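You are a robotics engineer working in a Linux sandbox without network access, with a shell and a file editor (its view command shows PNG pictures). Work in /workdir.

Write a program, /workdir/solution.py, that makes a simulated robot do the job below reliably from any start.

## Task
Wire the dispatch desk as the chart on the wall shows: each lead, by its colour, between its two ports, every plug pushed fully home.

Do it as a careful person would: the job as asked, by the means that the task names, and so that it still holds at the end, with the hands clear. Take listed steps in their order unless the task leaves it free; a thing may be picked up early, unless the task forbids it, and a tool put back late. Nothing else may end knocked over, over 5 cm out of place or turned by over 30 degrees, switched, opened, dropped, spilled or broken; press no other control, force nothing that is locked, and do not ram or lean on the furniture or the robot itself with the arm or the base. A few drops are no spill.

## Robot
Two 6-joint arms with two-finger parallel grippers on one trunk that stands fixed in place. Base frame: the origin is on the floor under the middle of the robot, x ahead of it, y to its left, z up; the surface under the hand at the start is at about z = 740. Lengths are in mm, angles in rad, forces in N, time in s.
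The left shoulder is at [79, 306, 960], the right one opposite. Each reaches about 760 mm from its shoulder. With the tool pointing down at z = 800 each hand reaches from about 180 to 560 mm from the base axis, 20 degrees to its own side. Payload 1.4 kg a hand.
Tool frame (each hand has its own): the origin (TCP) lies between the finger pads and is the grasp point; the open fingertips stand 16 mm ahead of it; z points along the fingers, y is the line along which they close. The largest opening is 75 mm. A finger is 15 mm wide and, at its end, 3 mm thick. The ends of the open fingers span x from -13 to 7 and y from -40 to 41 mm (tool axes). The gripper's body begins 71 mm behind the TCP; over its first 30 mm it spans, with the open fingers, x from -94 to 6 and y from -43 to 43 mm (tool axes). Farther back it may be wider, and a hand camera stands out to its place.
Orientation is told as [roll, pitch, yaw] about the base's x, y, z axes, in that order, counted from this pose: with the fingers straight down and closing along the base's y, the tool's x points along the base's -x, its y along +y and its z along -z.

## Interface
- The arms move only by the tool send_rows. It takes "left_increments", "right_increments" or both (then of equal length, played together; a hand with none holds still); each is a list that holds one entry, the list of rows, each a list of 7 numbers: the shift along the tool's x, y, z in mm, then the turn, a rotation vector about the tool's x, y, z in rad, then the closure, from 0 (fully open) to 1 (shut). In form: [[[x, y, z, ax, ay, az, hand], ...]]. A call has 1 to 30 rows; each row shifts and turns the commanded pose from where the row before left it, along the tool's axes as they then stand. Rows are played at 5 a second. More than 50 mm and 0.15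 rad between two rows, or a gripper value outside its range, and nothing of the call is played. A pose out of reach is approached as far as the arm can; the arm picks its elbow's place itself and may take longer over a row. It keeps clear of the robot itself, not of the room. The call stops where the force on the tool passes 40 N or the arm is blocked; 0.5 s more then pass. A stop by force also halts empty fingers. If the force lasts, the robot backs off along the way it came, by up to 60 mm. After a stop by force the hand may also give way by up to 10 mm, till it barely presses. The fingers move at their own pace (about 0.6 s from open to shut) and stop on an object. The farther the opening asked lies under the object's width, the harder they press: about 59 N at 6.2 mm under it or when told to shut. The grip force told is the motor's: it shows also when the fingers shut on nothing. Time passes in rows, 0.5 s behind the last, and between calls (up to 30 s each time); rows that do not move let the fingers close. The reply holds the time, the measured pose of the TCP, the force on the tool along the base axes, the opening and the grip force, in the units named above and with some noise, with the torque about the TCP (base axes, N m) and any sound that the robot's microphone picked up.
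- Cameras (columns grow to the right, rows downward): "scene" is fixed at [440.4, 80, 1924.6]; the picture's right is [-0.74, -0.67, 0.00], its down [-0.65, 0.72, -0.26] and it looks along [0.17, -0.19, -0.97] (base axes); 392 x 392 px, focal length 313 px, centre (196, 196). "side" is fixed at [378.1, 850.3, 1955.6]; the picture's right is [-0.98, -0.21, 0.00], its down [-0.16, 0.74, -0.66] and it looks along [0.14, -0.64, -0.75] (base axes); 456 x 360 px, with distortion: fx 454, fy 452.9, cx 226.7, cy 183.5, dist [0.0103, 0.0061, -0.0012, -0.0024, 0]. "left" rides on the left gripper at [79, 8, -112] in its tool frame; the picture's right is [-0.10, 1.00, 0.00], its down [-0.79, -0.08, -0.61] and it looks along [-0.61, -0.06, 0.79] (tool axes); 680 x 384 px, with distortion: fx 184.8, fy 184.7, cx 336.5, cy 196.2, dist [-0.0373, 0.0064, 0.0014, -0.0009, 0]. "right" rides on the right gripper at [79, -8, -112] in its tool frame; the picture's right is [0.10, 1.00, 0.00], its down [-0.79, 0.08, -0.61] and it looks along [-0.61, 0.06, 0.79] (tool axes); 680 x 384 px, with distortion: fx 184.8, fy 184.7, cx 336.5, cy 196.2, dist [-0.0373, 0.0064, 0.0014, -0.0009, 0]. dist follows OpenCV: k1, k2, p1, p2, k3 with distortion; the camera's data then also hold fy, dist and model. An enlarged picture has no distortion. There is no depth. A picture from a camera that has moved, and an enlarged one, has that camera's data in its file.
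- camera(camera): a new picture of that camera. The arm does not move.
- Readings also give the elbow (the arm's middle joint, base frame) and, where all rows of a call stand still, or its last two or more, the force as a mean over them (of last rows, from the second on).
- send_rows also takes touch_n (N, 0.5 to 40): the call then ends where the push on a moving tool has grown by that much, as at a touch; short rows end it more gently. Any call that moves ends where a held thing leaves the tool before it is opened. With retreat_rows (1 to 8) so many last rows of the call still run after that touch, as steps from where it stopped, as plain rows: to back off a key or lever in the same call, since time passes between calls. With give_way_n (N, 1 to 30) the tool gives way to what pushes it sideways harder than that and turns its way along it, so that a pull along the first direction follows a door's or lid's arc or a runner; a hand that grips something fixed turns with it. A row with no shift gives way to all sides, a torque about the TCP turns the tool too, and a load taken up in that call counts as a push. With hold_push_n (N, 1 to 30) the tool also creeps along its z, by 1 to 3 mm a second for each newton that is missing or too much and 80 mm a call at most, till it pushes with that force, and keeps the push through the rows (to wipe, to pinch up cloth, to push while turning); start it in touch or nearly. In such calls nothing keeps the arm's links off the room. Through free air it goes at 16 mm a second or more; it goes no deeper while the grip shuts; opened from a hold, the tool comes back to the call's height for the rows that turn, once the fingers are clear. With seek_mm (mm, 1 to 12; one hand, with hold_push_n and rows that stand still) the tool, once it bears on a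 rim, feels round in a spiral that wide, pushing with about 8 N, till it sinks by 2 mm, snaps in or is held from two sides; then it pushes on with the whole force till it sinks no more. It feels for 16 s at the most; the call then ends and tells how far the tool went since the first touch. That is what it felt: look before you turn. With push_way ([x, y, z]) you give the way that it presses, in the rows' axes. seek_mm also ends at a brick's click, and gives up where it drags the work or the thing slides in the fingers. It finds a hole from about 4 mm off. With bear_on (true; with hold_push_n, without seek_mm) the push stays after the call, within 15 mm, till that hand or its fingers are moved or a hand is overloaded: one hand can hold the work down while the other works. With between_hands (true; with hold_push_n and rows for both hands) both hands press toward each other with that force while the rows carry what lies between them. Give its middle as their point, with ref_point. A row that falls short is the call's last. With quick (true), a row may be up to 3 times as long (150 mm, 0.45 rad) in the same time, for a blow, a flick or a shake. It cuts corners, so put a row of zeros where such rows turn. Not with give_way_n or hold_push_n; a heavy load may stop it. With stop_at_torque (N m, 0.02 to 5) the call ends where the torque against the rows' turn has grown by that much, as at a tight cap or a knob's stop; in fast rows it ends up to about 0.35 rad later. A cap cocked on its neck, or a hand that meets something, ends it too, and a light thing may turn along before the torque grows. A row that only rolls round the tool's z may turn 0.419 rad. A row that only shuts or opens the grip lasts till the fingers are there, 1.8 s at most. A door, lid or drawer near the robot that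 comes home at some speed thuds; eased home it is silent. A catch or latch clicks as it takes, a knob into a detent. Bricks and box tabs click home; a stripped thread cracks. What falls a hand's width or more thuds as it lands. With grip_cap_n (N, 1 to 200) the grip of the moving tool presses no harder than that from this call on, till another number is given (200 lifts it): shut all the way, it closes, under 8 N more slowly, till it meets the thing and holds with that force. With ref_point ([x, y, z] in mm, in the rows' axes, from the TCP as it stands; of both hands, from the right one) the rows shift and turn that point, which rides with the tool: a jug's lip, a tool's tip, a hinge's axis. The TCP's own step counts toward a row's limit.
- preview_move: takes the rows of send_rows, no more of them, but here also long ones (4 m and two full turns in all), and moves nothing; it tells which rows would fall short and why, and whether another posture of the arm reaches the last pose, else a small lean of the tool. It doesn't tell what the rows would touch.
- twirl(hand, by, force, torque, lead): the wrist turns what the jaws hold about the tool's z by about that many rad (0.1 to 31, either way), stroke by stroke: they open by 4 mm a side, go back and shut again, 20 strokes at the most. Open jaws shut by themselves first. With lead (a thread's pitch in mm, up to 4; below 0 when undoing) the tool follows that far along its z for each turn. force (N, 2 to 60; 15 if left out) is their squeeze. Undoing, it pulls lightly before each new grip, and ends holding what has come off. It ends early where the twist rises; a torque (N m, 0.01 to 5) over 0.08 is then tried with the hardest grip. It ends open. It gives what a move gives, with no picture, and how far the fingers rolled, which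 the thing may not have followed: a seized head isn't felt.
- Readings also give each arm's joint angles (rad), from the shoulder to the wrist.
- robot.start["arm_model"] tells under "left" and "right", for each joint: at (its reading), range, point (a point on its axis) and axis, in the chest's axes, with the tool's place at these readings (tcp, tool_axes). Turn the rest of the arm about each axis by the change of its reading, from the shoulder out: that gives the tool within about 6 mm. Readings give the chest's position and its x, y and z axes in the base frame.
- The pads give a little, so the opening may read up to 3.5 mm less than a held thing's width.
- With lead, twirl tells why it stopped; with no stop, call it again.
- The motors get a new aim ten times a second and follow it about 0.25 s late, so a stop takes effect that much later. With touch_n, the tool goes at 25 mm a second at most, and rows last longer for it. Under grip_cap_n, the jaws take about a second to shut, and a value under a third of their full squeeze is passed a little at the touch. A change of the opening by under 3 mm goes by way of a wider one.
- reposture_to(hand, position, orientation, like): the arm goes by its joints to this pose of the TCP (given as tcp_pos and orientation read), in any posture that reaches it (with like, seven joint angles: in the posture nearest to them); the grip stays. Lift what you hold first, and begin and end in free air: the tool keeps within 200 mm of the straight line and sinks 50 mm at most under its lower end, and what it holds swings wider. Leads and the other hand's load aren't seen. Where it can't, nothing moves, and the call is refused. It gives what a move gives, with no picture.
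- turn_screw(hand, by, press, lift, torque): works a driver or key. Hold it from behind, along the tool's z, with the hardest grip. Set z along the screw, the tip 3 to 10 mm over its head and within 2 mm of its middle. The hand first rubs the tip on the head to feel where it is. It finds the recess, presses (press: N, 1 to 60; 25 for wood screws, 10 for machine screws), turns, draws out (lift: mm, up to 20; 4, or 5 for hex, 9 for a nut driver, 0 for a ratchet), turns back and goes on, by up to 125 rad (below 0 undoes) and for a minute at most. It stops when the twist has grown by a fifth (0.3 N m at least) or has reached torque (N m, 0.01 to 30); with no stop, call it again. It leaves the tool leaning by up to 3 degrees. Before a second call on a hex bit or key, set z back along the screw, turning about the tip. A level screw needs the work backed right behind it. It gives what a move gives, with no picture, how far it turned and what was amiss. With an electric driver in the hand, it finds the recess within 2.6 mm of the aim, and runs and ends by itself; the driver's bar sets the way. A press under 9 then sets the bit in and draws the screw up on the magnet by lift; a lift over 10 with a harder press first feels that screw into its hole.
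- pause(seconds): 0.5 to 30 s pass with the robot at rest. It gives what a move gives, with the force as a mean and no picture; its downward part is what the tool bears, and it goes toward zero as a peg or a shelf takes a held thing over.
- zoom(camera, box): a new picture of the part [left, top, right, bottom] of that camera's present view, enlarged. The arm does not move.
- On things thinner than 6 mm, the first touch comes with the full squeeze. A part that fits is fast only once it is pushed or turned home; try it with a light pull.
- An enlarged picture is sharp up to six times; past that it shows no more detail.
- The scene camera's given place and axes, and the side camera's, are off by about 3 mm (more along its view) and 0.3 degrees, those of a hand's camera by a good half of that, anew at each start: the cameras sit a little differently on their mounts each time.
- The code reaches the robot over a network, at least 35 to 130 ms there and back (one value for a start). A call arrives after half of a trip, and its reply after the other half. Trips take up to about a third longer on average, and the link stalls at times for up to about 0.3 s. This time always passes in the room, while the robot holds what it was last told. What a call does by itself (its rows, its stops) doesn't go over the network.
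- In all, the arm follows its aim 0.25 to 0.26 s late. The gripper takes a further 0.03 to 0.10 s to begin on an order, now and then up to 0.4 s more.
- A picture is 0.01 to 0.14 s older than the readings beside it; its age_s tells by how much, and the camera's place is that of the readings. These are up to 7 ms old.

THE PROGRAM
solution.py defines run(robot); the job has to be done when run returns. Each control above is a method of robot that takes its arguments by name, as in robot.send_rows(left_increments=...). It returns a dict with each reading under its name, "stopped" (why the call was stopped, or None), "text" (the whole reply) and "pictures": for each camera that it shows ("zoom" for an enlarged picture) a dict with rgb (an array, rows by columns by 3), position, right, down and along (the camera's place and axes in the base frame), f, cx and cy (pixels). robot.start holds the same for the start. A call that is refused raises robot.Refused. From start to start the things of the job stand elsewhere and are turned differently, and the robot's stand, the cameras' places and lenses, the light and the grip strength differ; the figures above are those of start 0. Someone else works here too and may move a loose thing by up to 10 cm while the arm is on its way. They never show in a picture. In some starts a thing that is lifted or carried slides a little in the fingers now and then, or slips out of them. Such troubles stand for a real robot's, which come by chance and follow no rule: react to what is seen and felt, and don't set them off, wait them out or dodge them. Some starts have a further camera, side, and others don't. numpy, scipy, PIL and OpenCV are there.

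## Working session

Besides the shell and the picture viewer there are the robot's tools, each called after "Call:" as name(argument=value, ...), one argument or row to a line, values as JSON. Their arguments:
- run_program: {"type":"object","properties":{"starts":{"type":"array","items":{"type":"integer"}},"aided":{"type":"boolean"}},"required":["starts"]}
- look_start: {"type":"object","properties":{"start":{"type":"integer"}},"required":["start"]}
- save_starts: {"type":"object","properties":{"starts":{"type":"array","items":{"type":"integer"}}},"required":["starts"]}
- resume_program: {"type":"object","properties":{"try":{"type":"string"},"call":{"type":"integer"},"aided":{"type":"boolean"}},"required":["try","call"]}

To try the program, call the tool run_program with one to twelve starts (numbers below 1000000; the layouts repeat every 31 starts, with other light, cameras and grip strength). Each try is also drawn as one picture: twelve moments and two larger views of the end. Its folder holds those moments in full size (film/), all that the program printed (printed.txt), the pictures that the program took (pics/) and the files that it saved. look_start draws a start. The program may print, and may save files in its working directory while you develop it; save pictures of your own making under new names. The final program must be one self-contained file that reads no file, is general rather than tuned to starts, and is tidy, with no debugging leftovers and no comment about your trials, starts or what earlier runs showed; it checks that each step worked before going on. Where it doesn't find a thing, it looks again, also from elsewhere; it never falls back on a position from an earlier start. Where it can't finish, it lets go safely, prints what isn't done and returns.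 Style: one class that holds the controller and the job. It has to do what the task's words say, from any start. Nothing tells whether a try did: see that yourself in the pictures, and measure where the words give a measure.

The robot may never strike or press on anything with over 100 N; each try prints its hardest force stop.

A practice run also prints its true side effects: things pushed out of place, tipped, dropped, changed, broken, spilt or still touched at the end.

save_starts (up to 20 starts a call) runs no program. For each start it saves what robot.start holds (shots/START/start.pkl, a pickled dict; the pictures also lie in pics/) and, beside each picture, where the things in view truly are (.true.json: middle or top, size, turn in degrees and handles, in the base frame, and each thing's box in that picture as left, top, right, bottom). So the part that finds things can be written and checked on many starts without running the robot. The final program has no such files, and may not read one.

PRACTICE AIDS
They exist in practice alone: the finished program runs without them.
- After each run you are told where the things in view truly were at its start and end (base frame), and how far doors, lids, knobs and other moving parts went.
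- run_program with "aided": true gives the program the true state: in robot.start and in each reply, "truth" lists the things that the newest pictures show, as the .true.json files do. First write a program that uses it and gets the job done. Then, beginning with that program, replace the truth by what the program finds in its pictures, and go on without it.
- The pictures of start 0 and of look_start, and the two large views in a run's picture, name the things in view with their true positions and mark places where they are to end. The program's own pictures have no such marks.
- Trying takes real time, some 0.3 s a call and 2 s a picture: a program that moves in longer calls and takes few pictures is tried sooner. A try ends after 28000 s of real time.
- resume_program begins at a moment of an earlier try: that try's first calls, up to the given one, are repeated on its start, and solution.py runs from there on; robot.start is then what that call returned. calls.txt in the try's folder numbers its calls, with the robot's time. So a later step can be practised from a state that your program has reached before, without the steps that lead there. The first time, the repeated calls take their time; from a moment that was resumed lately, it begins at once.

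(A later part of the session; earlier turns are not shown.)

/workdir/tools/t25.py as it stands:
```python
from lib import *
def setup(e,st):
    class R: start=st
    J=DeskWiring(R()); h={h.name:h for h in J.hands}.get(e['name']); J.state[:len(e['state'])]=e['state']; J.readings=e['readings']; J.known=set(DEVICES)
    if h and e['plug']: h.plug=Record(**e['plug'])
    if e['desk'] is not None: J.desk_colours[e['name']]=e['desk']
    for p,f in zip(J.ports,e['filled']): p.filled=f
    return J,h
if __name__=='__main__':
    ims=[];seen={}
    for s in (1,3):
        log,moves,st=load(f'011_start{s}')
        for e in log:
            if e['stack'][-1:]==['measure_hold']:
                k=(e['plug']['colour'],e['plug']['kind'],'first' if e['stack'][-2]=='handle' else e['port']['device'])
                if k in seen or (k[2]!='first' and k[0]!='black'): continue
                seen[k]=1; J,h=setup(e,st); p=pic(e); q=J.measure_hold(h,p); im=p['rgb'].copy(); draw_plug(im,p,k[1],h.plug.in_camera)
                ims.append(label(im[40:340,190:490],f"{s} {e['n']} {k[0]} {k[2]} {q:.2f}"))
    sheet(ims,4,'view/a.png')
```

```bash
cd /workdir && sed -n 1,330p src/n_job.py
```

```text
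    # ---- finding the devices

    def look_at_front(self, hand, name, yaw):
        """Measures a front from a slant, which also teaches the filter about the arm."""
        front = apply(self.device(name), (0, 0, DEVICES[name].level))
        for slant in (yaw, yaw / 2, 0):
            tool = leaning(front + about("z", slant) @ (-115, 0, 80), slant, 35)
            if self.room(hand, tool) > 0.05 and clearance(apply(tool, hand_shape(40)), self.obstacles()) > 15:
                self.travel(hand, tool)
                self.track(hand, self.close_view(hand, front, 320))
                return

    def find_devices(self):
        """Each hand scans the row of devices and takes a closer look at those on its side."""
        for across, hand in product((170, 20, 320, 450), self.hands):
            if self.sought or across == 170:
                self.park()
                self.travel(hand, leaning((350, across * hand.side, DESK + 165), 0, 38))
                picture = self.close_view(hand, apply(self.tool(hand), (-45, 0, 190)), 600)
                shown = self.track(hand, picture)
                self.sought.difference_update(shown)
                if self.sought:
                    shown += self.discover(hand, picture, sorted(self.sought))
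                shown.sort(key=lambda name: -hand.side * self.device(name)[1, 3])
                for name, yaw in zip(shown, (45, -45)):
                    self.look_at_front(hand, name, yaw * hand.side)
        self.sought.clear()
        self.registered = False

    # ---- mapping the desk

    def shadows(self, camera, points):
        """The part of a grid of desk points that the obstacles hide from a camera."""
        hidden = np.zeros(points.shape[:2], np.uint8)
        for frame, low, high in self.obstacles():
            spots = cast(camera, apply(frame, corners(*zip(low, high)))) - points[0, 0]
            cv2.fillConvexPoly(hidden, cv2.convexHull(np.int32(spots[:, 1::-1].round())), 1)
        return hidden > 0

    def survey(self):
        """Maps the desk before the devices from above."""
        self.park()
        fronts = np.array([self.device(name)[:2, 3] for name in self.known])
        points = desk_points(np.round(fronts.min(0) - (310, 230)), np.round(fronts.max(0) + (60, 200)))
        scene = self.robot.start["pictures"]["scene"]
        pixels, tiles = project(scene, apply(inverse(camera_pose(scene)), points)), []
        for own in np.array_split(np.arange(points.shape[1]), 3):
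            wide = slice(max(own[0] - 35, 0), own[-1] + 35)
            first, last = pixels[:, wide].min((0, 1)), pixels[:, wide].max((0, 1))
            picture = self.enlarged("scene", (first + last) / 2, len(scene["rgb"]) / (last - first).max())
            tiles.append(Record(picture=picture, own=own, wide=wide))
        self.desk = Record(points=points, tiles=tiles)
        self.draw_map()
        if not self.registered:
            self.register()
            self.draw_map()

    def draw_map(self):
        """Marks the bare desk, its front edge, the part that is free of things and the leads on it."""
        desk, top = self.desk, np.zeros(self.desk.points.shape, np.float32)
        for tile in desk.tiles:
            desk.camera = tile.camera = shifted(camera_pose(tile.picture), (*self.state[self.scene], 0))
            view = self.view("scene", tile.picture, tile.camera, "black")
            top[:, tile.own] = seen_at(view, view.balanced, desk.points[:, tile.own])
        hidden = self.shadows(desk.camera, desk.points)
        desk.tints = np.log(blur(top, 1.0) / DESK_COLOUR + 0.01)
        desk.bare = (np.ptp(desk.tints, axis=2) < 0.1) & (np.abs(desk.tints[..., 1] + 0.3) < 0.5)
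        desk.edge = desk.points[np.argmax(desk.bare.mean(1) > 0.6), 0, 0]
        desk.front = np.median([self.device(name)[0, 3] for name in self.known])
        things = ndimage.maximum_filter(ndimage.uniform_filter(np.float32(desk.bare | hidden), 31) < 0.04, 35)
        desk.free = ~ndimage.maximum_filter(hidden, 7) & ~things & (desk.points[..., 0] >= desk.edge) & top.any(2)
        desk.leads = {colour: np.float32(likeness(top, colour) * desk.free) for colour in CHART}

    def register(self):
        """Ties the view from above to the hands' view, by the devices' fronts and the power box's sides."""
        def residual(state):
            moved = state - self.state
            return np.array([(moved[self.devices[name][:2]] - moved[self.scene]) @ normal - offset
                             for name, normal, offset in edges]) / 3

        desk, edges = self.desk, []
        sides = [(name, self.device(name), 45, ~desk.bare, (inverse(self.device(name)) @ desk.camera)[0, 3] > 0)
                 for name in sorted(self.known)]
        if "power" in self.known:
            box, (_, width, height) = self.device("power"), DEVICES["power"].size
            lid = np.median(self.on_map(desk.tints, cast(desk.camera, apply(box, corners(35, range(-40, 41), height)))), 0)
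            sides += [("power", box @ flat(35, way * (width / 2 - 4), -90 * way, 0), 10,
                       np.abs(desk.tints - lid).max(2) < 0.14, True) for way in (1, -1)]
        for name, frame, span, cover, at_top in sides:
            spots = apply(frame, corners(range(-45, 45), np.linspace(-span, span, 15), DEVICES[name].size[2] * at_top))
            profile = self.on_map(cover, cast(desk.camera, spots)).reshape(15, -1).mean(0)
            steps = np.convolve(profile, np.repeat([0.1, -0.1], 10), "valid")
            if steps.max() > 0.6:
                edges.append((name, frame[:2, 0], steps.argmax() - 35.5))
        if edges:
            self.state, self.doubt, _ = self.revised([self.scene, *self.devices.values()], residual)
        self.registered = True

    def on_map(self, image, points):
        spots = np.atleast_2d(points)[None, :, :2] - self.desk.points[0, 0, :2]
        return sample(np.float32(image), spots[..., ::-1])[0]

    def distance_map(self, colour):
        """How far each place on the desk is from all but the lead of this colour."""
        others = sum(lead for name, lead in self.desk.leads.items() if name != colour)
        return ndimage.distance_transform_edt(self.desk.free & (blur(others, 1.0) < 0.4))

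    def unseated(self, colour, camera, plugs):
        """Leaves out those of the plugs seen by a camera that are in a port."""
        seats = cast(camera, np.reshape([middle_of(self.port_pose(port)) for port in self.ports
                                         if port.filled and port.colour == colour], (-1, 3)))
        return [plug for plug in plugs if abs(heading(plug.pose)) > 40
                or (np.linalg.norm(seats - middle_of(plug.pose), axis=1) > 22).all()]

    def search_from_above(self, colour):
        """The loose plugs of a colour in the last survey's pictures."""
        plugs = []
        for tile, kind in product(self.desk.tiles, {port.kind for port in self.open_ports(colour)}):
            plugs += find_lying(self.view("scene", tile.picture, tile.camera, colour), kind,
                                self.desk.points[:, tile.wide], self.desk.free[:, tile.wide])
        return self.unseated(colour, self.desk.camera, plugs)

    def search_by_hand(self, colour):
        """Looks over the desk with the hand cameras, for plugs that are hidden from above."""
        points, plugs = self.desk.points, []
        for hand in self.hands:
            hand.opening = 75.0
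            for y in np.linspace(*points[0, [0, -1], 1], 9)[1::2]:
                if y * hand.side >= 0:
                    self.travel(hand, leaning((self.desk.front - 110, y, DESK + 190), 0, 8))
                    picture = self.close_view(hand, (self.desk.front - 120, y, DESK), 520)
                    self.track(hand, picture)
                    view = self.view(hand.name, picture, self.camera(hand), colour)
                    allowed = (points[..., 0] > self.desk.edge - 10) & ~self.shadows(view.camera, points)
                    for kind in {port.kind for port in self.open_ports(colour)}:
                        plugs += self.unseated(colour, view.camera, find_lying(view, kind, points, allowed))
            self.park()
        return plugs

    # ---- planning

    def open_ports(self, colour):
        return [port for port in self.ports
                if port.colour == colour and not port.filled and port.device in self.known]

    def partner(self, port):
        return next(other for other in self.ports if other.colour == port.colour and other is not port)

    def next_lead(self):
        """A lead that is begun comes first, then those near the devices or with plugs that roll over easily."""
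        def cost(colour):
            ports, places = self.open_ports(colour), self.desk.points[blur(self.desk.leads[colour], 1.0) > 0.6]
            begun = len(ports) == 1 or any(port.plug_seen is not None for port in ports)
            distance = self.desk.front - np.median(places[:, 0]) if len(places) else 300
            return distance * (0.6 if ports[0].kind == "net" else 1) - 250 * begun + 35 * self.setbacks[colour]

        return min((colour for colour in CHART if self.open_ports(colour) and self.setbacks[colour] < 12),
                   key=cost, default=None)

    def assign(self, colour, plugs):
        """Pairs a lead's open ports with the plugs that are to go into them."""
        def misfit(port, plug):
            place = middle_of(plug.pose)
            cost = 300 * (1 - plug.merit) + 0.00015 * min(abs(place[1] - self.port_pose(port)[1, 3]), 600) ** 2
            if port.plug_seen is not None:
                cost += 0.4 * min(np.linalg.norm(place - port.plug_seen), 120)
            return cost + 70 * sum(same_plug(plug.pose, old.plug) for old in self.failed_grasps if old.phantom)

        options = [[(port, plug) for plug in plugs if plug.kind == port.kind] for port in self.open_ports(colour)]
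        choices = [[pair] for pairs in options for pair in pairs]
        if len(options) == 2:
            choices += [[one, other] for one, other in product(*options)
                        if not same_plug(one[1].pose, other[1].pose)]
        return min([[]] + choices, key=lambda choice: sum(misfit(*pair) - 230 for pair in choice))

    def can_plug(self, hand, port, tool_on_plug):
        """Whether a hand that holds a plug like this reaches the port and stays clear of the device."""
        home = self.port_pose(port) @ tool_on_plug
        before = self.port_pose(port) @ pose(None, (-60, 0, 25)) @ tool_on_plug
        shape = apply(home, hand_shape(16))
        return (self.room(hand, home) > 0.12 and self.room(hand, before) > 0.05
                and clearance(shape, self.obstacles()) > 0.5 and shape[:, 2].min() > DESK + 10)

    def can_grasp(self, hand, tool):
        """The joint room of a grasp, and how near the hand comes to things on its way down."""
        room = self.room(hand, tool)
        if room >= 0.06:
            room = min(room, self.room(hand, shifted(tool, UP * HOVER)))
        if room < 0.06:
            return room, -99.0
        shape = apply(tool, hand_shape(28))
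        return room, clearance(np.vstack([shape + UP * rise for rise in range(0, 80, 10)]), self.obstacles())

    def clutter(self, colour, kind, plug, at):
        """How much else lies where the fingers would grip a plug, from 0 to 1."""
        half = PLUGS[kind].width / 2
        spots = corners(np.arange(-8, 9) - at, np.arange(-half - 9, half + 9.1), 0)
        cover = sum(self.on_map(lead, apply(plug, spots)) * (name != colour or np.abs(spots[:, 1]) > half + 4)
                    for name, lead in self.desk.leads.items())
        return min(1.0, 4 * np.mean(cover))

    def best_grasp(self, port, plug):
        """The best way to take a plug: fit for plugging if that can be had, else for laying it aside."""
        level = lying(plug.kind, middle_of(plug.pose), heading(plug.pose))
        clutter = {at: self.clutter(port.colour, plug.kind, level, at) for at in (GRIP_AT, 23, 14, 7)}
        failed = [old for old in self.failed_grasps if same_plug(level, old.plug)]
        options = []
        for hand, lean, yaw, at, tilt in product(self.hands, (LEAN, 20, 0, -20), (0, 180), clutter, (0, 16, -16)):
            on_plug = grasp_on(PLUGS[plug.kind].height, yaw, lean, at)
            tool = level @ pose(about("x", tilt)) @ on_plug
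            room, space = self.can_grasp(hand, tool)
            if space < 0:
                continue
            direct = lean == LEAN and yaw == 0 and at >= GRIP_AT and self.can_plug(hand, port, on_plug)
            way = (hand.name, lean, yaw, at, tilt)
            cost = (abs(at - GRIP_AT) * 4 + 300 * clutter[at] if direct else
                    110 + abs(at - 14) + abs(lean - 10) / 2 + yaw / 3 + 150 * clutter[at])
            cost += 300 * max(0, 0.18 - room) + 10 * max(0, 14 - space) + 3 * abs(tilt)
            cost += sum(12 * sum(new == tried for new, tried in zip(way, old.way)) for old in failed)
            options.append(Record(hand=hand, port=port, way=way, plug=level, tool=tool, cost=cost, phantom=False))
        return min(options, key=lambda grasp: grasp.cost, default=None)

    def next_grasp(self, pairs):
        """Chooses among a lead's plugs; the end that pulls the other after it is the better."""
        grasps = [grasp for grasp in (self.best_grasp(*pair) for pair in pairs) if grasp and grasp.cost < 400]
        return min(grasps, default=None, key=lambda grasp: grasp.cost - sum(
            np.linalg.norm(middle_of(plug.pose) - self.port_pose(grasp.port)[:3, 3])
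            for port, plug in pairs if port is not grasp.port))

    def resting_place(self, hand, port):
        """Where to lay the held plug so that a hand can take it for plugging.

        A plug that is held on its side is set on an edge, from where it falls flat.
        """
        on_plug, here = inverse(self.held(hand)), hand.plug.taken_from
        wanted = grasp_on(PLUGS[port.kind].height, 0, LEAN, GRIP_AT)
        takers = [taker for taker in self.hands if self.room(taker, self.port_pose(port) @ wanted) > 0.12]
        before = apply(self.port_pose(port), (-130, 0, 0))[:2]
        anchor = apply(self.port_pose(self.partner(port)), (-TAIL - 30, 0, 0))[:2]
        spots = corners(np.arange(self.desk.edge + 90, self.desk.front - 75, 11),
                        self.desk.points[0, 80:-80:17, 1], 0)[:, :2]
        moves = spots - middle_of(here)[:2]
        costs = (0.4 * np.linalg.norm(moves, axis=1) + 0.4 * np.maximum(0, -moves @ here[:2, 0])
                 + 0.35 * np.linalg.norm(spots - before, axis=1)
                 + 4 * np.maximum(0, 32 - self.on_map(self.distance_map(port.colour), spots)))
        if self.partner(port).filled:
            slack = max(np.linalg.norm(place - anchor) for place in (middle_of(here)[:2], before))
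            costs += 8 * np.maximum(0, np.linalg.norm(spots - anchor, axis=1) - max(slack - 30, 150))
        options = []
        for index, yaw, roll in product(np.argsort(costs)[:180:3], range(-120, 121, 20),
                                        (38, -38) if hand.plug.on_side else (0,)):
            spot = lying(port.kind, spots[index], yaw, 0, 90 + np.sign(roll) * 90 - roll if roll else 0)
            room, space = self.can_grasp(hand, spot @ on_plug)
            if space < 14:
                continue
            ease = max([self.room(taker, spot @ pose(about("x", roll - 180 * (roll > 0))) @ wanted)
                        for taker in takers], default=0)
            level = lying(port.kind, spots[index], yaw)
            ease -= max(0, 18 - clearance(apply(level @ wanted, hand_shape(28)), self.obstacles())) / 30
            untwists = roll * (level[:2, 1] @ (anchor - spots[index])) * (-1) ** (port.rolls // 2) <= 0
            options.append((costs[index] + 0.5 * abs(wrap(yaw - heading(here))) + 0.1 * abs(yaw)
                            + 400 * max(0, 0.4 - ease) + 200 * max(0, 0.15 - room) + 150 * (not untwists)
                            + 100 * self.clutter(port.colour, port.kind, level, GRIP_AT), spot))
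        return min(options, key=lambda option: option[0], default=(0, here))[1]

    # ---- taking a plug and laying it down

    def look_at_lying(self, hand, colour, kinds, guess):
        picture = self.close_view(hand, middle_of(guess), 150)
        view = self.view(hand.name, picture, self.camera(hand), colour)
        fits = [fit_lying(view, kind, [lying(kind, middle_of(guess), heading(guess) + yaw)
                                       for yaw in (*range(-24, 25, 6), 170, 180, 190)],
                          grid((26, 1.3), (26, 1.3), (0, 1))) for kind in kinds]
        if max(fit.merit for fit in fits) < 0.96:
            fits = [fit_tilted(view, fit) for fit in fits]
        return max(fits, key=lambda fit: fit.merit)

    def descend(self, hand, tool):
        """Lowers the tool to about this pose, until the fingers meet the desk."""
        self.steer(hand, shifted(tool, UP * 22))
        self.steer(hand, shifted(tool, UP * 14))
        for rise in (3, -1.5, -3.5, -5.5):
            self.steer(hand, shifted(tool, UP * rise))
            if self.tool(hand)[2, 3] > tool[2, 3] + rise + (1.3 if rise < 0 else 3.0):
                break

    def close_on(self, hand, expected):
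        """Grips a plug; where more is caught, the fingers slide down close along it and grip again."""
        width = self.grip(hand, 0.0)
        if width > expected - 0.4:
            self.grip(hand, width + 7)
            tool = self.tool(hand)
            self.command(hand, self.angles_for(hand, shifted(tool, UP * 8)))
            self.grip(hand, expected + 2.5)
            self.command(hand, self.angles_for(hand, shifted(tool, -UP * 2)))
            width = self.grip(hand, 0.0)
        return width + PAD_GIVE

    def take(self, grasp):
        """Grips a plug and lifts it; returns the port that this plug turns out to be for."""
        hand, colour, (_, lean, yaw, at, tilt) = grasp.hand, grasp.port.colour, grasp.way
        ports = {port.kind: port for port in self.open_ports(colour) + [grasp.port]}
        hand.opening = 40.0
        self.travel(hand, shifted(grasp.tool, UP * HOVER))
        plug = self.look_at_lying(hand, colour, ports, grasp.plug)
        direction, pitch, roll = attitude(plug.pose)
        if plug.merit < 0.6 or abs(wrap(direction - heading(grasp.plug))) > 90:
            grasp.phantom = True
            raise RuntimeError(f"the {colour} plug does not lie as it was seen")
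        across, height = PLUGS[plug.kind].width, PLUGS[plug.kind].height
        if abs(roll) > 55:
            across, height, roll = height, across, roll - np.sign(roll) * 90
        if abs(roll) > 14:
            tilt = np.clip(roll - np.sign(roll) * 10, -30, 30)
        on_plug = grasp_on(height, yaw, lean, at)
        tool = turned(middle_of(plug.pose), direction, np.clip(pitch, -4, 20), tilt) @ on_plug
        if self.room(hand, tool) < 0.01:
            raise RuntimeError(f"the {colour} plug lies out of the wrist's reach")
        hand.opening = across + 12
        self.descend(hand, tool)
        width = self.close_on(hand, across)
        if not 8.5 < width < 21:
            raise RuntimeError(f"the fingers did not close on the {colour} plug")
        misfit, kind, on_side = min((abs(size - width) + 0.5 * (kind != plug.kind), kind, on_side) for kind in ports
                                    for on_side, size in enumerate((PLUGS[kind].width, PLUGS[kind].height)))
        if misfit > 1.4:
            kind, on_side = plug.kind, across < height
        gripped = self.tool(hand) @ inverse(on_plug) @ pose(about("x", 90 * on_side))
        gripped[2, 3] += (middle_of(plug.pose) - middle_of(gripped))[2] / 2
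```

```bash
cd /workdir && sed -n 330,640p src/n_job.py; cat dev/trace.py
```

```text
        gripped[2, 3] += (middle_of(plug.pose) - middle_of(gripped))[2] / 2
        hand.plug = Record(colour=colour, kind=kind, on_side=on_side, square=misfit <= 1.4 and not on_side,
                           least_opening=7.0, taken_from=gripped, in_camera=inverse(self.camera(hand)) @ gripped)
        self.command(hand, self.angles_for(hand, shifted(tool, UP * HOVER)), 12.0)
        self.check_hold(hand)
        return ports[kind]

    def measure_hold(self, hand, picture=None, least=0.6):
        """Fits the plug between the fingers, and keeps that fit if it scores well enough."""
        plug, prior = hand.plug, self.camera(hand) @ hand.plug.in_camera
        picture = picture or self.close_view(hand, middle_of(prior), 75)
        fit = fit_held(self.view(hand.name, picture, self.camera(hand), plug.colour), plug.kind, prior)
        if fit.score > least:
            plug.in_camera = inverse(self.camera(hand)) @ fit.pose
        return fit.score

    def let_go(self, hand):
        """Opens the fingers a little and draws them back."""
        hand.plug = None
        self.grip(hand, np.clip(self.readings[f"{hand.name}_opening"] + 12, 20.0, 40.0))
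        drawn = self.tool(hand) @ pose(None, (0, 0, -24))
        back, up = (self.angles_for(hand, tool) for tool in (drawn, shifted(drawn, UP * 22)))
        self.play(hand, self.ramp_to(hand, joint_angles(hand.arm, hand.aim), back, 9.0)
                  + self.ramp_to(hand, back, up, 12.0))

    def lay_down(self, hand, port):
        spot = self.resting_place(hand, port)
        tool = spot @ inverse(self.held(hand))
        port.rolls += hand.plug.on_side
        self.travel(hand, shifted(tool, UP * 16))
        for rise in (8, 3, -1, -4):
            self.steer(hand, shifted(tool, UP * rise))
            if rise < 8 and self.tool(hand)[2, 3] > tool[2, 3] + rise + 1.5:
                break
        self.let_go(hand)
        port.plug_seen = middle_of(spot)

    def cable_grasp(self, colour, goal):
        """A hand and a pose of its tool for gripping a lead's cable near a place."""
        spots, directions = find_cable(self.desk.leads[colour], self.desk.points)
        if len(spots) == 0:
            raise RuntimeError(f"the {colour} lead is nowhere on the desk")
        costs = (np.abs(np.linalg.norm(spots - goal(spots), axis=1) - 30 - 15 * (self.setbacks[colour] % 4))
                 + 8 * np.maximum(0, 20 - self.on_map(self.distance_map(colour), spots)))
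        for index in np.argsort(costs)[::6]:
            for lean, hand, yaw in product((0, 20, -20), self.hands, (0, 180)):
                tool = flat(*spots[index, :2], directions[index] + yaw) @ grasp_on(0, 0, lean, 0)
                room, space = self.can_grasp(hand, tool)
                if room > 0.2 and space > 12:
                    return hand, tool, spots[index]
        raise RuntimeError(f"the {colour} lead is out of reach")

    def tug(self, colour, pairs):
        """Draws a lead by its cable into the open, when its plug cannot be seen or taken."""
        def loose_end(spots):
            if pairs:
                return middle_of(pairs[0][1].pose)
            if spots[:, 0].min() < self.desk.edge + 12:
                return spots[spots[:, 0].argmin()]
            return spots[np.linalg.norm(spots - anchor, axis=1).argmax()]

        port = self.open_ports(colour)[0]
        anchor = apply(self.port_pose(self.partner(port)), (-TAIL - 20, 0, 0))
        hand, tool, spot = self.cable_grasp(colour, loose_end)
        hand.opening = 40.0
        self.travel(hand, shifted(tool, UP * HOVER))
        view = self.view(hand.name, self.close_view(hand, spot, 150), self.camera(hand), colour)
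        points = desk_points(spot - 35, spot + 35) - UP * 3.5
        seen = find_cable(seen_at(view, view.like, points), points)[0] - spot
        if len(seen) == 0:
            raise RuntimeError(f"the {colour} cable does not lie where it was seen")
        tool = shifted(tool, seen[np.linalg.norm(seen, axis=1).argmin()] * (1, 1, 0))
        hand.opening = 20.0
        self.descend(hand, tool)
        self.grip(hand, 0.0)
        goal = np.array([self.desk.front - 120, np.clip(self.port_pose(port)[1, 3], spot[1] - 120, spot[1] + 120),
                         spot[2]])
        if self.partner(port).filled:
            reach = np.linalg.norm(spot - anchor) / np.linalg.norm(goal - anchor)
            goal[:2] = (anchor + (goal - anchor) * min(1.0, 0.9 * reach))[:2]
        self.travel(hand, shifted(tool, (goal - spot) / 3 + UP * 70))
        self.travel(hand, shifted(tool, goal - spot + UP * 15), 130.0)
        self.let_go(hand)
        port.plug_seen = None

    # ---- plugging

    def tip(self, hand, port):
        """Where the held plug's tip is: how deep in the port, and how far left of it and above it."""
        return apply(inverse(self.port_pose(port)) @ self.tool(hand) @ self.held(hand),
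                     (PLUGS[port.kind].tip[0], 0, 0))

    def tool_at(self, hand, port, tip):
        """The tool's pose that holds the plug square to its port, with the tip at this place."""
        return (self.port_pose(port) @ pose(None, np.subtract(tip, (PLUGS[port.kind].tip[0], 0, 0)))
                @ inverse(self.held(hand)))

    def line_of_sight(self, hand):
        """The way from the camera to the held plug's tip, in the plug's axes, per mm of depth."""
        way = (PLUGS[hand.plug.kind].tip[0], 0, 0) - inverse(hand.plug.in_camera)[:3, 3]
        return way / way[0]

    def look_at_port(self, hand, port, width, fresh=None):
        """Measures the port's front; returns the picture."""
        picture = self.close_view(hand, apply(self.port_pose(port), (0, 0.2 * port.across, -8)), width)
        if port.device not in self.track(hand, picture, fresh) and not fresh:
            self.loosen(self.devices[port.device], (12, 12, 6))
            if port.device not in self.track(hand, picture):
                return None
        return picture

    def bring(self, hand, port):
        """Carries the plug to a little before its port, stopping beside it to measure the front."""
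        side = np.sign(apply(inverse(self.port_pose(port)), self.port_pose(self.partner(port))[:3, 3])[1])
        lowest = 75.0 if self.partner(port).filled or port.kind == "net" else 110.0
        self.loosen(self.devices[port.device], (1, 1, 0.5))
        for tip in ((-55, 32 * side, 25), (-55, -32 * side, 40)):
            self.travel(hand, self.tool_at(hand, port, tip), lowest)
            if self.look_at_port(hand, port, 240):
                self.steer(hand, self.tool_at(hand, port, (-30, 0, 14)), 12.0)
                return
        self.sought.add(port.device)
        raise RuntimeError(f"the {port.device} is not where it was")

    def aim(self, hand, port, offset):
        """Moves the tip up to the mouth of the port.

        It goes along the camera's line of sight, so that an error in the plug's distance does no harm.
        """
        for depth in (-16, -10):
            self.steer(hand, self.tool_at(hand, port, offset + depth * self.line_of_sight(hand)))
        self.measure_hold(hand, self.look_at_port(hand, port, 140, port.device), 1.15)
        sight = self.line_of_sight(hand)
        for depth in (-7, -5, -4, -3.5, -3.2, -3, -3):
            self.steer(hand, self.tool_at(hand, port, offset + depth * sight))
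            tip = self.tip(hand, port)
            if depth > -6 and np.abs(tip - offset - tip[0] * sight).max() < 0.5:
                break

    def feed(self, hand, port, offset):
        """Goes on until the tip meets resistance."""
        tension, sight = self.tension(hand), self.line_of_sight(hand)
        for depth in (2, 5, 8, 11, 14):
            tip = offset + np.r_[depth, min(depth, 3) * sight[1:]]
            self.command(hand, self.angles_for(hand, self.tool_at(hand, port, tip)) + tension, 3.0)
            if self.tip(hand, port)[0] < depth - 2.5:
                break

    def press(self, hand, port, push, down=0.0):
        """Winds up the soft joints so that the tip pushes into the port and down, the plug staying square."""
        tool = self.tool_at(hand, port, self.tip(hand, port))
        force = self.port_pose(port)[:3, :3] @ (push, 0, -down)
        point = apply(self.held(hand), (PLUGS[port.kind].tip[0] - 2, 0, 0))
        angles = (self.angles_for(hand, tool)
                  + joint_torques(hand.arm, joint_angles(hand.arm, tool), force, point) / STIFFNESS)
        played = self.play(hand, self.ramp_to(hand, joint_angles(hand.arm, hand.aim), angles, 40.0))
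        self.check_hold(hand)
        return played

    def push_home(self, hand, port):
        """Pushes ever harder, and also down so that the device stays put; returns whether it snapped."""
        self.heard.discard("snap")
        first = self.tip(hand, port)
        for push in (5, 8, 11, 13, 15, 17, 19, 21):
            played = self.press(hand, port, push, 1.1 * (push - 5))
            moved = self.tip(hand, port) - first
            depth = moved[0] - FLEX * (push - 3)
            if ("snap" in self.heard or not played or abs(moved[1]) > 5 or moved[2] < -5
                    or depth > PLUGS[port.kind].tip[0] + 2 or (push >= 13 and depth < 0.7)):
                break
        self.press(hand, port, 0.0)
        self.loosen(self.devices[port.device], (2, 1.5, 1))
        return "snap" in self.heard

    def back_out(self, hand, port):
        """Pulls lightly; returns whether the plug came free, which one that is home does not."""
        first = self.tip(hand, port)[0]
        for pull in (2.0, 3.5, 5.0, 6.5, 8.0):
            self.press(hand, port, -pull, -0.7 * pull)
            if self.tip(hand, port)[0] + FLEX * pull < first - 4:
                self.command(hand, self.angles_for(hand, self.tool_at(hand, port, (-30, 0, 10))), 15.0)
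                return True
        self.press(hand, port, 0.0)
        return False

    def plug_in(self, hand, port):
        self.bring(hand, port)
        for offset in np.array([(0, 0, 0), (0, 0, 0.7), (0, 0, -1.5), (0, 1.3, 1), (0, -1.3, 1)]):
            self.aim(hand, port, offset)
            if not self.can_plug(hand, port, inverse(self.held(hand))):
                break
            self.feed(hand, port, offset)
            if self.push_home(hand, port) or not self.back_out(hand, port):
                port.filled, port.plug_seen = True, None
                self.let_go(hand)
                return
            over_desk = self.port_pose(port) @ pose(about("y", 22), (-70, 0, 5)) @ inverse(self.held(hand))
            self.travel(hand, over_desk, 0.0)
            self.measure_hold(hand)
            self.bring(hand, port)
        raise RuntimeError(f"the {port.colour} plug did not go into the {port.device}")

    # ---- checking the plugs that are in

    def shows_plug(self, port):
        """Whether the last survey shows the lead's colour before this port."""
        spots = apply(self.port_pose(port), corners(range(-28, -13, 2), (-3, 0, 3), 3)
                      + grid((0, 1), (14, 2), (0, 1))[:, None])
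        views = [self.view("scene", tile.picture, tile.camera, port.colour) for tile in self.desk.tiles]
        return max(seen_at(view, view.like, spots).mean(1).max() for view in views) > 0.6

    def inspect(self, port):
        """Looks closely at a plug that may have come loose, and pushes it home again if it still hangs in."""
        on_plug = grasp_on(PLUGS[port.kind].height, 0, LEAN, GRIP_AT)
        hand = max(self.hands, key=lambda each: self.room(each, self.port_pose(port) @ on_plug))
        if not all(other.parked for other in self.hands if other is not hand):
            self.park()
        hand.opening, port.inspected = 40.0, True
        self.travel(hand, self.port_pose(port) @ pose(None, (-25, 0, 75)) @ on_plug)
        picture = self.look_at_port(hand, port, 200)
        if not picture:
            self.sought.add(port.device)
            raise RuntimeError(f"the {port.device} is not where it was")
        home = self.port_pose(port)
        score, plug = search_plug(self.view(hand.name, picture, self.camera(hand), port.colour), port.kind,
                                  [home @ pose(None, (-5, 0, 0))], grid((7, 0.5), (2, 0.5), (0, 1)) @ home[:3, :3].T)[0]
        if score < 0.2:
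            port.filled = False
        elif (inverse(home) @ plug)[0, 3] < -2.5:
            hand.opening = PLUGS[port.kind].width + 12
            for shift in ((-10, 0, 25), (-3, 0, 8), (0, 0, 0)):
                self.steer(hand, plug @ pose(None, shift) @ on_plug, 15.0)
            self.grip(hand, 0.0)
            hand.plug = Record(colour=port.colour, kind=port.kind, least_opening=7.0,
                               in_camera=inverse(on_plug @ self.camera_on_tool(hand)))
            port.filled = self.push_home(hand, port) or not self.back_out(hand, port)
            self.let_go(hand)

    def check_plugs(self):
        """Inspects the plugs that are in doubt; returns whether there were any."""
        if "pop" in self.heard:
            self.heard.discard("pop")
            self.in_doubt = [port for port in self.ports if port.filled]
        self.in_doubt = self.in_doubt or [port for port in self.ports
                                          if port.filled and not port.inspected and not self.shows_plug(port)]
        any_in_doubt = bool(self.in_doubt)
        self.in_doubt.sort(key=lambda port: self.port_pose(port)[1, 3])
        while self.in_doubt:
            self.inspect(self.in_doubt.pop())
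        return any_in_doubt

    # ---- the job

    def handle(self, grasp):
        """Takes one plug, and plugs it in or lays it where it can be taken for that."""
        hand = grasp.hand
        self.failed_grasps.append(grasp)
        port = self.take(grasp)
        try:
            if grasp.way[1:3] == (LEAN, 0) and hand.plug.square:
                self.measure_hold(hand)
                if self.can_plug(hand, port, inverse(self.held(hand))):
                    self.plug_in(hand, port)
        finally:
            if hand.plug:
                self.lay_down(hand, port)

    def work_on(self, colour):
        """Brings a lead one step on."""
        self.setbacks[colour] += 1
        pairs = (self.assign(colour, self.search_from_above(colour))
                 or self.assign(colour, self.search_by_hand(colour)))
        grasp = self.next_grasp(pairs)
        if grasp:
            self.handle(grasp)
        else:
            self.tug(colour, pairs)

    def step(self):
        """Looks at the desk and does the next thing; returns whether there was anything to do."""
        if self.sought:
            self.find_devices()
        if not self.known:
            return False
        self.survey()
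        if self.check_plugs():
            return True
        colour = self.next_lead()
        if colour:
            self.work_on(colour)
        return bool(colour)

    def run(self):
        for _ in range(60):
            try:
                if not self.step():
                    break
            except (RuntimeError, self.robot.Refused) as setback:
                print(f"Trying again: {setback}.")
                for hand in self.hands:
                    if not hand.parked:
                        self.let_go(hand)
        for port in self.ports:
            if not port.filled:
                print(f"Not done: the {port.colour} lead is not in the {port.device}'s {port.label} port.")


import pickle, time, traceback, copy
np.set_printoptions(precision=1,suppress=True,linewidth=200)
CAP=700
def extra(st): return [l for l in st['text'].split('\n') if not l.startswith(('left_','right_','t:','chest','left joints','right joints','stops so far'))]
def show(T): return np.r_[T[:3,3],np.degrees(turn_vector(T[:3,:3]))]
class Enough(BaseException): pass
class Proxy:
    def __init__(s,r,start=None,n=0): s.r=r; s.start=start or r.start; s.Refused=r.Refused; s.n=n; s.truth=r.start.get('truth'); s.t0=r.start['t']; s.dead=False
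    def __getattr__(s,k):
        def call(**kw):
            if s.dead: raise Enough()
            s.n+=1; out=getattr(s.r,k)(**kw); s.truth=out.get('truth',s.truth); s.dead=out.get('t',0)>s.t0+CAP
            return out
        return call
class Traced(DeskWiring):
    def __init__(s,robot):
        super().__init__(Proxy(robot)); s.open()
    def open(s): s.f=open('trace.txt','w'); s.log=[]; s.moves=[]; s.stack=[]; s.snaps={}
    def snap(s): s.snaps[s.robot.n]=copy.deepcopy({k:v for k,v in vars(s).items() if k not in('robot','f','log','moves','stack','snaps','desk','readings')})
    def say(s,*a): print(f"[{s.robot.n} {s.readings['t']:.0f}]"+' '*len(s.stack),*a,file=s.f,flush=True)
    def true_plug(s,h,colour=None,dev=None):
        colour=colour or h.plug.colour
        T=[t for t in s.robot.truth or [] if t['name']==colour+' plug']
        if not T: return ''
        t=min(T,key=lambda t:np.linalg.norm(t['centre']-s.tool(h)[:3,3]))
        return f"TRUE {t['centre']} yaw {wrap(t['yaw']+90)} tilt {t['tilt']} "+' '.join(f"dev {d['centre'][:2]} {wrap(d['yaw']+90)}" for d in s.robot.truth if d['name'].split()[-1]==dev and 'yaw' in d)
    def enlarged(s,name,pixel,factor):
        p=super().enlarged(name,pixel,factor); h={h.name:h for h in s.hands}.get(name)
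        s.log.append(dict(n=s.robot.n,name=name,stack=list(s.stack),picture={k:v for k,v in p.items() if k!='rgb'},png=cv2.imencode('.png',p['rgb'])[1].tobytes(),truth=s.robot.truth,state=s.state.copy(),
            camera=s.camera(h) if h else None,tool=s.tool(h) if h else None,plug=dict(vars(h.plug)) if h and h.plug else None,readings={k:v for k,v in s.readings.items() if k not in('pictures','truth','arm_model')},desk=s.desk_colours.get(name),
            port=dict(vars(s.port)) if getattr(s,'port',None) else None,guess=getattr(s,'guess',None),filled=[p.filled for p in s.ports]))
        return p
    def play(s,h,postures):
        ok=super().play(h,postures); e=extra(s.readings)
        s.moves.append((s.robot.n,h.name,list(s.stack),joint_angles(h.arm,h.aim),s.read_angles(h),s.readings[h.name+'_wrist_force'],len(postures),s.readings[h.name+'_opening']))
        if e: s.say('!',e)
        return ok
def hook(name,before=None,after=None):
    if not hasattr(DeskWiring,name): return
    def f(s,*a,**k):
        if name=='step': s.snap()
        if before: s.say(name,*before(s,*a))
        s.stack.append(name); t=time.process_time()
        try: r=getattr(DeskWiring,name)(s,*a,**k)
        except Exception as e:
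            if not getattr(e,'said',0): s.say('SETBACK',e); e.said=1
            raise
        finally: s.stack.pop()
        if after: s.say(name,'->',*after(s,r,*a),f'cpu {time.process_time()-t:.1f}' if time.process_time()-t>1 else '')
        return r
    setattr(Traced,name,f)
def _h(s,g):
    s.port=p=g.port; s.guess=g.plug; return (p.colour,p.device,g.way,round(g.cost),middle_of(g.plug)[:2].round(),round(heading(g.plug)))
def _i(s,p): s.port=p; return (p.colour,p.device)
brief=lambda r:','.join(f"({f.kind} {middle_of(f.pose)[0]:.0f} {middle_of(f.pose)[1]:.0f} {heading(f.pose):.0f} m{f.merit:.2f})" for f in r)
force=lambda s,h:s.readings[h.name+'_wrist_force']
heldtip=lambda s,h: show(leaning((0,0,0),0,LEAN)@s.held(h))
hook('handle',_h)
hook('tug',lambda s,c,p:(c,len(p)))
hook('inspect',_i,lambda s,r,p:(p.filled,))
hook('discover',None,lambda s,r,*a:(r,))
hook('find_devices',None,lambda s,r:[s.state[p].round(1) for n,p in s.devices.items()])
hook('survey',None,lambda s,r:(s.state[s.scene],s.desk.edge,round(s.desk.front)))
hook('register',lambda s:[s.state[p].round(1) for n,p in s.devices.items()],lambda s,r:[s.state[p].round(1) for n,p in s.devices.items()])
hook('search_from_above',None,lambda s,r,c:(c,brief(r),))
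hook('search_by_hand',None,lambda s,r,c:(c,brief(r),))
hook('next_grasp',None,lambda s,r,p:(len(p),))
hook('look_at_lying',None,lambda s,r,h,c,*a:(r.kind,round(r.merit,2),apply(r.pose,((PLUGS[r.kind].tip[0]-38)/2,0,0)),np.round(attitude(r.pose)),s.true_plug(h,c)))
hook('grip',None,lambda s,r,h,o:(round(o,1),r,'z',round(apply(s.tool(h),FINGERTIP)[:,2].min()-DESK,1),force(s,h)))
hook('measure_hold',None,lambda s,r,h,*a:(round(r,2),heldtip(s,h)))
hook('look_at_port',None,lambda s,r,h,p,*a:(bool(r),s.tip(h,p) if h.plug else '',s.state[s.devices[p.device]],s.true_plug(h,p.colour,p.device)))
hook('aim',None,lambda s,r,h,p,o:(o,s.tip(h,p),force(s,h),s.true_plug(h)))
hook('feed',None,lambda s,r,h,p,o:(s.tip(h,p),force(s,h),s.true_plug(h,None,p.device)))
hook('press',None,lambda s,r,h,p,F,*a:(f'F {F:.1f}',s.tip(h,p),show(inverse(s.port_pose(p))@s.tool(h)@s.held(h))[3:],force(s,h),s.true_plug(h,None,p.device)))
hook('push_home',None,lambda s,r,*a:(r,))
hook('back_out',None,lambda s,r,*a:(r,))
hook('resting_place',None,lambda s,r,*a:(middle_of(r).round(),np.round(attitude(r))))
for n in ('step','take','bring','lay_down','let_go','travel','steer','descend'): hook(n)
def go(J):
    try: J.run()
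    except Enough: print('time cap')
    except Exception: J.say(traceback.format_exc()); print(traceback.format_exc()[-400:])
    finally:
        pickle.dump((J.log,J.moves,dict(J.robot.start)),open('log.pkl','wb')); pickle.dump(J.snaps,open('snaps.pkl','wb'))
def resumed(robot,run,n):
    J=Traced.__new__(Traced); vars(J).update(pickle.load(open(f'/workdir/runs/{run}/snaps.pkl','rb'))[n])
    J.robot=Proxy(robot,pickle.load(open(f'/workdir/runs/{run}/log.pkl','rb'))[2],n); J.readings=robot.start; J.desk=None; J.open()
    return J
def run(robot): go(Traced(robot))
```

```bash
cd /workdir && ls tools runs && cat tools/lib.py tools/hover.py tools/pics.py tools/maps.py tools/cond.py
```

```text
runs:
003_start0
004_start0
005_start0
006_start0
007_start0
008_start1
008_start2
008_start3
008_start4
008_start5
008_start6
009_start5
010_start1
010_start2
011_start0
011_start1
011_start2
011_start3
012_start3
013_start0
013_start1
013_start2
013_start3

tools:
common.py
cond.py
fake.py
held.py
hover.py
lib.py
maps.py
mkheld.py
mkheld011.py
mont.py
mv.py
pics.py
show.py
summ.py
t1.py
t10.py
t11.py
t12.py
t13.py
t14.py
t15.py
t16.py
t17.py
t18.py
t2.py
t20.py
t21.py
t22.py
t23.py
t24.py
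t25.py
t26.py
t27.py
t28.py
t29.py
t3.py
t30.py
t4.py
t5.py
t6.py
t7.py
t8.py
t9.py
from common import *
import time,os
for f in sorted(glob.glob('/workdir/src/*.py')): pass
exec(''.join(open(f).read() for f in sorted(glob.glob('/workdir/src/*.py'))))
def draw_plug(im,p,kind,G,col=(255,0,255),k=1):
    pl,n,sc=plug_outline(p,kind,G)
    for u in project(p,apply(G,pl)): cv2.circle(im,tuple(np.int32(np.round(((u+.5)*k-.5)*16))),12,col,-1,cv2.LINE_AA,4)
    u=project(p,apply(G,[PLUGS[kind].tip[0],0,0])); cv2.drawMarker(im,tuple(np.int32((u+.5)*k)),col,cv2.MARKER_CROSS,8)
def load(run):
    log,moves,st=pickle.load(open(f'/workdir/runs/{run}/log.pkl','rb')); return log,moves,st
def pic(e):
    p=dict(e['picture']); p['rgb']=cv2.imdecode(np.frombuffer(e['png'],np.uint8),1); return p
def true_plug(e,colour,near):
    T=[t for t in e['truth'] or [] if t['name']==colour+' plug']
    return min(T,key=lambda t:np.linalg.norm(t['centre']-near)) if T else None
def sheet(ims,cols,out,scale=1.0):
    h=max(i.shape[0] for i in ims); w=max(i.shape[1] for i in ims); rows=-(-len(ims)//cols)
    M=np.zeros((rows*h,cols*w,3),np.uint8)
    for k,i in enumerate(ims): M[k//cols*h:k//cols*h+i.shape[0],k%cols*w:k%cols*w+i.shape[1]]=i
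    if scale!=1: M=cv2.resize(M,None,fx=scale,fy=scale,interpolation=cv2.INTER_AREA)
    cv2.imwrite(out,M[:,:,::-1])
def label(im,t,flip=True):
    im=np.ascontiguousarray(im[::-1,::-1] if flip else im)
    cv2.putText(im,t,(4,16),0,0.5,(0,0,0),3); cv2.putText(im,t,(4,16),0,0.5,(0,255,255),1); return im
# hover fits vs truth
from t25 import *
ims=[]; rows=[]
for run in sys.argv[1:]:
    log,moves,st=load(run)
    for e in log:
        if e['stack'][-1]!='look_at_lying': continue
        J,h=setup(e,st); p=pic(e); J.close_view=lambda *a:p; col=e['port']['colour']
        f=J.look_at_lying(h,col,{q.kind for q in J.open_ports(col)},e['guess']); tp=true_plug(e,col,middle_of(f.pose)); y,pi,ro=attitude(f.pose)
        err=pi-(90-tp['tilt']); rows.append((col,f.merit,err,(middle_of(f.pose)-tp['centre'])[2]))
        if abs(err)>4 or f.merit<float(os.environ.get('Q',0.88)) or (abs(ro)>10 and f.kind!='barrel' and os.environ.get('ROLL')):
            G=inverse(J.camera(h))@f.pose; u=np.int32(project(p,middle_of(G))); im=np.uint8(255*(p['rgb']/255)**0.75); draw_plug(im,p,f.kind,G)
            im=np.pad(im,((110,110),(110,110),(0,0)))[u[1]:u[1]+220,u[0]:u[0]+220]
            ims.append(label(im,f"{run[9:]} {e['n']} m{f.merit:.2f} p{pi:.0f}/{90-tp['tilt']} r{ro:.0f}"))
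for col in CHART:
    R=np.array([r[1:] for r in rows if r[0]==col])
    if len(R): print(col,len(R),'median',np.median(R,0).round(2),'sd',R.std(0).round(2))
if ims: sheet(ims,7,'view/a.png')
from lib import *
log,moves,st=load(sys.argv[1]); ns=list(map(int,sys.argv[2:])) 
sheet([label(pic(e)['rgb'],f"{e['n']} {e['name']} {e['stack'][-1]}") for e in log if e['n'] in ns or (not ns and e['stack'][-1]=='find_devices')],3,'view/a.png',float(os.environ.get('S',0.7)))
# top views of all surveys of a run: maps.py RUN [first last]
from fake import *
run=sys.argv[1]; log,moves,st=load(run); a,b=(map(int,sys.argv[2:4]) if len(sys.argv)>2 else (0,99999))
sc=[e for e in log if e['name']=='scene']; ims=[]
for k in range(0,len(sc)-2,3):
    e=sc[k]
    if not a<=e['n']<=b: continue
    J,_=setup(e,st); c=J.device('computer')[:2,3]; pts=desk_points(c-(300,330),c+(40,470)); top=np.zeros(pts.shape,np.float32)
    for j in (0,2,1):
        p=pic(sc[k+j]); v=J.view('scene',p,camera_pose(p),'black'); t=seen_at(v,v.balanced,pts); top[t.any(2)]=t[t.any(2)]
    ims.append(label(cv2.resize(np.uint8(np.clip(top*200,0,255)),None,fx=.5,fy=.5,interpolation=cv2.INTER_AREA),str(e['n']+2)))
sheet(ims,4,'view/a.png')
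import sys,re
L=open(f'runs/{sys.argv[1]}/trace.txt').read().split('\n'); a,b=map(int,sys.argv[2:4]); pat=sys.argv[4] if len(sys.argv)>4 else 'handle|SETBACK|!|push_home|resting|measure_hold ->'
for l in L:
    m=re.match(r'\[(\d+) ',l)
    if m and a<=int(m[1])<=b and re.search(pat,l): print(re.sub(r'\.0\b','',re.sub(r' +',' ',l))[:170])
```

```bash
cd /workdir && cat tools/fake.py tools/t25.py tools/mv.py; ls runs/013_start0 | head -20; ls shots | head -40
```

```text
# dry run of survey + planning on logged scene pictures: fake.py run n
from t25 import *
exec(open('/workdir/dev/trace.py').read())
def fake(run,n,out=sys.stdout):
    log,moves,st=load(run); es=[e for e in log if n<=e['n']<n+3]; it=iter(es)
    class R:
        start=st; Refused=Exception
        def zoom(s,camera,box): return {'text':'','pictures':{'zoom':pic(next(it))}}
    os.chdir('/tmp'); J=Traced(R()); os.chdir('/workdir'); J.f=out; e=es[0]
    J.state[:len(e['state'])]=e['state']; J.registered=len(J.state)==len(e['state']); J.readings=e['readings']; J.known=set(DEVICES); J.sought=set()
    for p,f in zip(J.ports,e['filled']): p.filled=f
    for h in J.hands: h.parked=True
    J.survey(); return J,e
def mapview(J):
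    d=J.desk; top=np.zeros(d.points.shape,np.float32)
    for t in d.tiles: v=J.view('scene',t.picture,t.camera,'black'); top[:,t.own]=seen_at(v,v.balanced,d.points[:,t.own])
    im=np.uint8(np.clip(top*200,0,255)); im[d.free^ndimage.binary_erosion(d.free)]=(255,0,255)
    im[d.leads['white']>0.5]=(0,255,255); return im
if __name__=='__main__':
    ims=[]
    for a in sys.argv[1:]:
        run,n=a.split(':'); J,e=fake(run,int(n)); print('next',J.next_lead(),[J.shows_plug(p) for p in J.ports if p.filled]); ims.append(label(mapview(J),a))
        for c in CHART:
            if J.open_ports(c):
                pairs=J.assign(c,DeskWiring.search_from_above(J,c)); t=time.time(); g=DeskWiring.next_grasp(J,pairs)
                print(c,brief([p[1] for p in pairs]),g and _h(J,g)[1:4],round(time.time()-t,1))
    sheet(ims,2,'view/a.png',0.65)
from lib import *
def setup(e,st):
    class R: start=st
    J=DeskWiring(R()); h={h.name:h for h in J.hands}.get(e['name']); J.state[:len(e['state'])]=e['state']; J.readings=e['readings']; J.known=set(DEVICES)
    if h and e['plug']: h.plug=Record(**e['plug'])
    if e['desk'] is not None: J.desk_colours[e['name']]=e['desk']
    for p,f in zip(J.ports,e['filled']): p.filled=f
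    return J,h
if __name__=='__main__':
    ims=[];seen={}
    for s in (1,3):
        log,moves,st=load(f'011_start{s}')
        for e in log:
            if e['stack'][-1:]==['measure_hold']:
                k=(e['plug']['colour'],e['plug']['kind'],'first' if e['stack'][-2]=='handle' else e['port']['device'])
                if k in seen or (k[2]!='first' and k[0]!='black'): continue
                seen[k]=1; J,h=setup(e,st); p=pic(e); q=J.measure_hold(h,p); im=p['rgb'].copy(); draw_plug(im,p,k[1],h.plug.in_camera)
                ims.append(label(im[40:340,190:490],f"{s} {e['n']} {k[0]} {k[2]} {q:.2f}"))
    sheet(ims,4,'view/a.png')
# moves between calls: mv.py RUN a b
from t25 import *
np.set_printoptions(precision=1,suppress=True,linewidth=200)
log,moves,st=load(sys.argv[1]); a,b=map(int,sys.argv[2:4])
for n,hn,stack,qa,q,F,k,op in moves:
    if a<=n<=b:
        e=[e for e in log if e['n']<=n][-1]; J,_=setup(e,st); h=J.hands[hn=='right']
        tr=lambda q: nudged(arm_chain(h.arm,q+joint_errors(h.arm,q,J.state[h.errors]))[0],J.state[h.slack])
        T,A=tr(q),tr(qa); low=lambda T:apply(T,FINGERTIP)[:,2].min()-DESK
        print(n,hn[0],'/'.join(stack[-2:]),k,T[:3,3],f"tip {low(T):.1f} aim {low(A):.1f}",(A-T)[:2,3],np.int32((qa-q)*1000),np.array(F),op)
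calls.txt
film
film.png
log.pkl
pics
printed.txt
snaps.pkl
solution.py
trace.txt
0
1
10
11
12
13
14
15
16
17
18
19
2
20
21
22
23
24
25
26
27
28
29
3
30
4
5
6
7
8
9
```

```bash
cd /workdir && python tools/maps.py 013_start0 && python tools/cond.py 013_start0 0 9999 'handle|SETBACK|!|push_home|resting' | cut -c1-150
```

```text
[45 137] handle yellow power ('right', 40, 0, 19, 0) 0 [458. -25.] 95
[73 176] ! ['heard: snap']
[74 177] push_home -> True 
[80 186] handle yellow computer ('right', 40, 0, 7, 0) 160 [ 460. -235.] -63
[100 215] resting_place -> [ 414. -173. 746.] [-60. 0. 0.] cpu 2.6
[106 228] SETBACK the yellow plug did not go into the computer
[112 236] handle yellow computer ('left', 40, 0, 19, 0) 13 [ 408. -177.] -60
[140 273] ! ['heard: snap']
[141 274] push_home -> True 
[147 284] handle green printer ('right', 20, 0, 14, 0) 115 [405. 101.] 97
[155 302] resting_place -> [392. 82. 745.] [40. 0. 0.] cpu 1.1
[166 320] handle green printer ('left', 40, 0, 19, 0) 0 [389. 91.] 60
[189 355] ! ['heard: snap']
[190 356] push_home -> True 
[196 364] handle green computer ('right', 40, 0, 19, 0) 144 [ 418. -228.] -79
[224 402] ! ['heard: snap']
[225 403] push_home -> True 
[231 411] handle black power ('right', 40, 0, 19, 0) 147 [290. -35.] 137
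[261 457] ! ['heard: snap']
[262 458] push_home -> True 
[268 467] handle black computer ('right', 40, 0, 19, 0) 36 [ 370. -260.] -90
[296 506] ! ['heard: snap']
[297 507] push_home -> True 
[303 515] handle white scale ('left', 0, 0, 14, 0) 115 [337. -39.] -162
[312 538] resting_place -> [ 413. -293. 748.] [60. 0. 38.] cpu 1
[323 563] handle white scale ('right', 40, 0, 19, 0) 0 [ 390. -331.] -24
[331 579] resting_place -> [ 391. -327. 748.] [-20. 0. 38.] cpu 3.3
[341 596] handle white scale ('right', 40, 0, 19, 0) 0 [ 369. -335.] -39
[349 612] resting_place -> [ 391. -344. 748.] [-20. 0. -38.] cpu 2.9
[360 632] handle white scale ('right', 40, 0, 19, 0) 60 [ 378. -334.] -43
[365 643] ! ['stopped in row 3 (right hand): the force on the tool passed its limit at 40 N (the readings are from after the stop); the commanded pose
[365 643] SETBACK the right arm was stopped
[371 650] handle white scale ('right', 40, 0, 23, 0) 112 [ 378. -334.] -43
[378 664] ! ['stopped in row 1 (right hand): the force on the tool passed its limit at 40 N (the readings are from after the stop); the commanded pose
[384 673] resting_place -> [ 391. -344. 748.] [-20. 0. -38.] cpu 3.4
[395 694] handle white scale ('right', 40, 0, 19, 0) 168 [ 376. -334.] -47
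```

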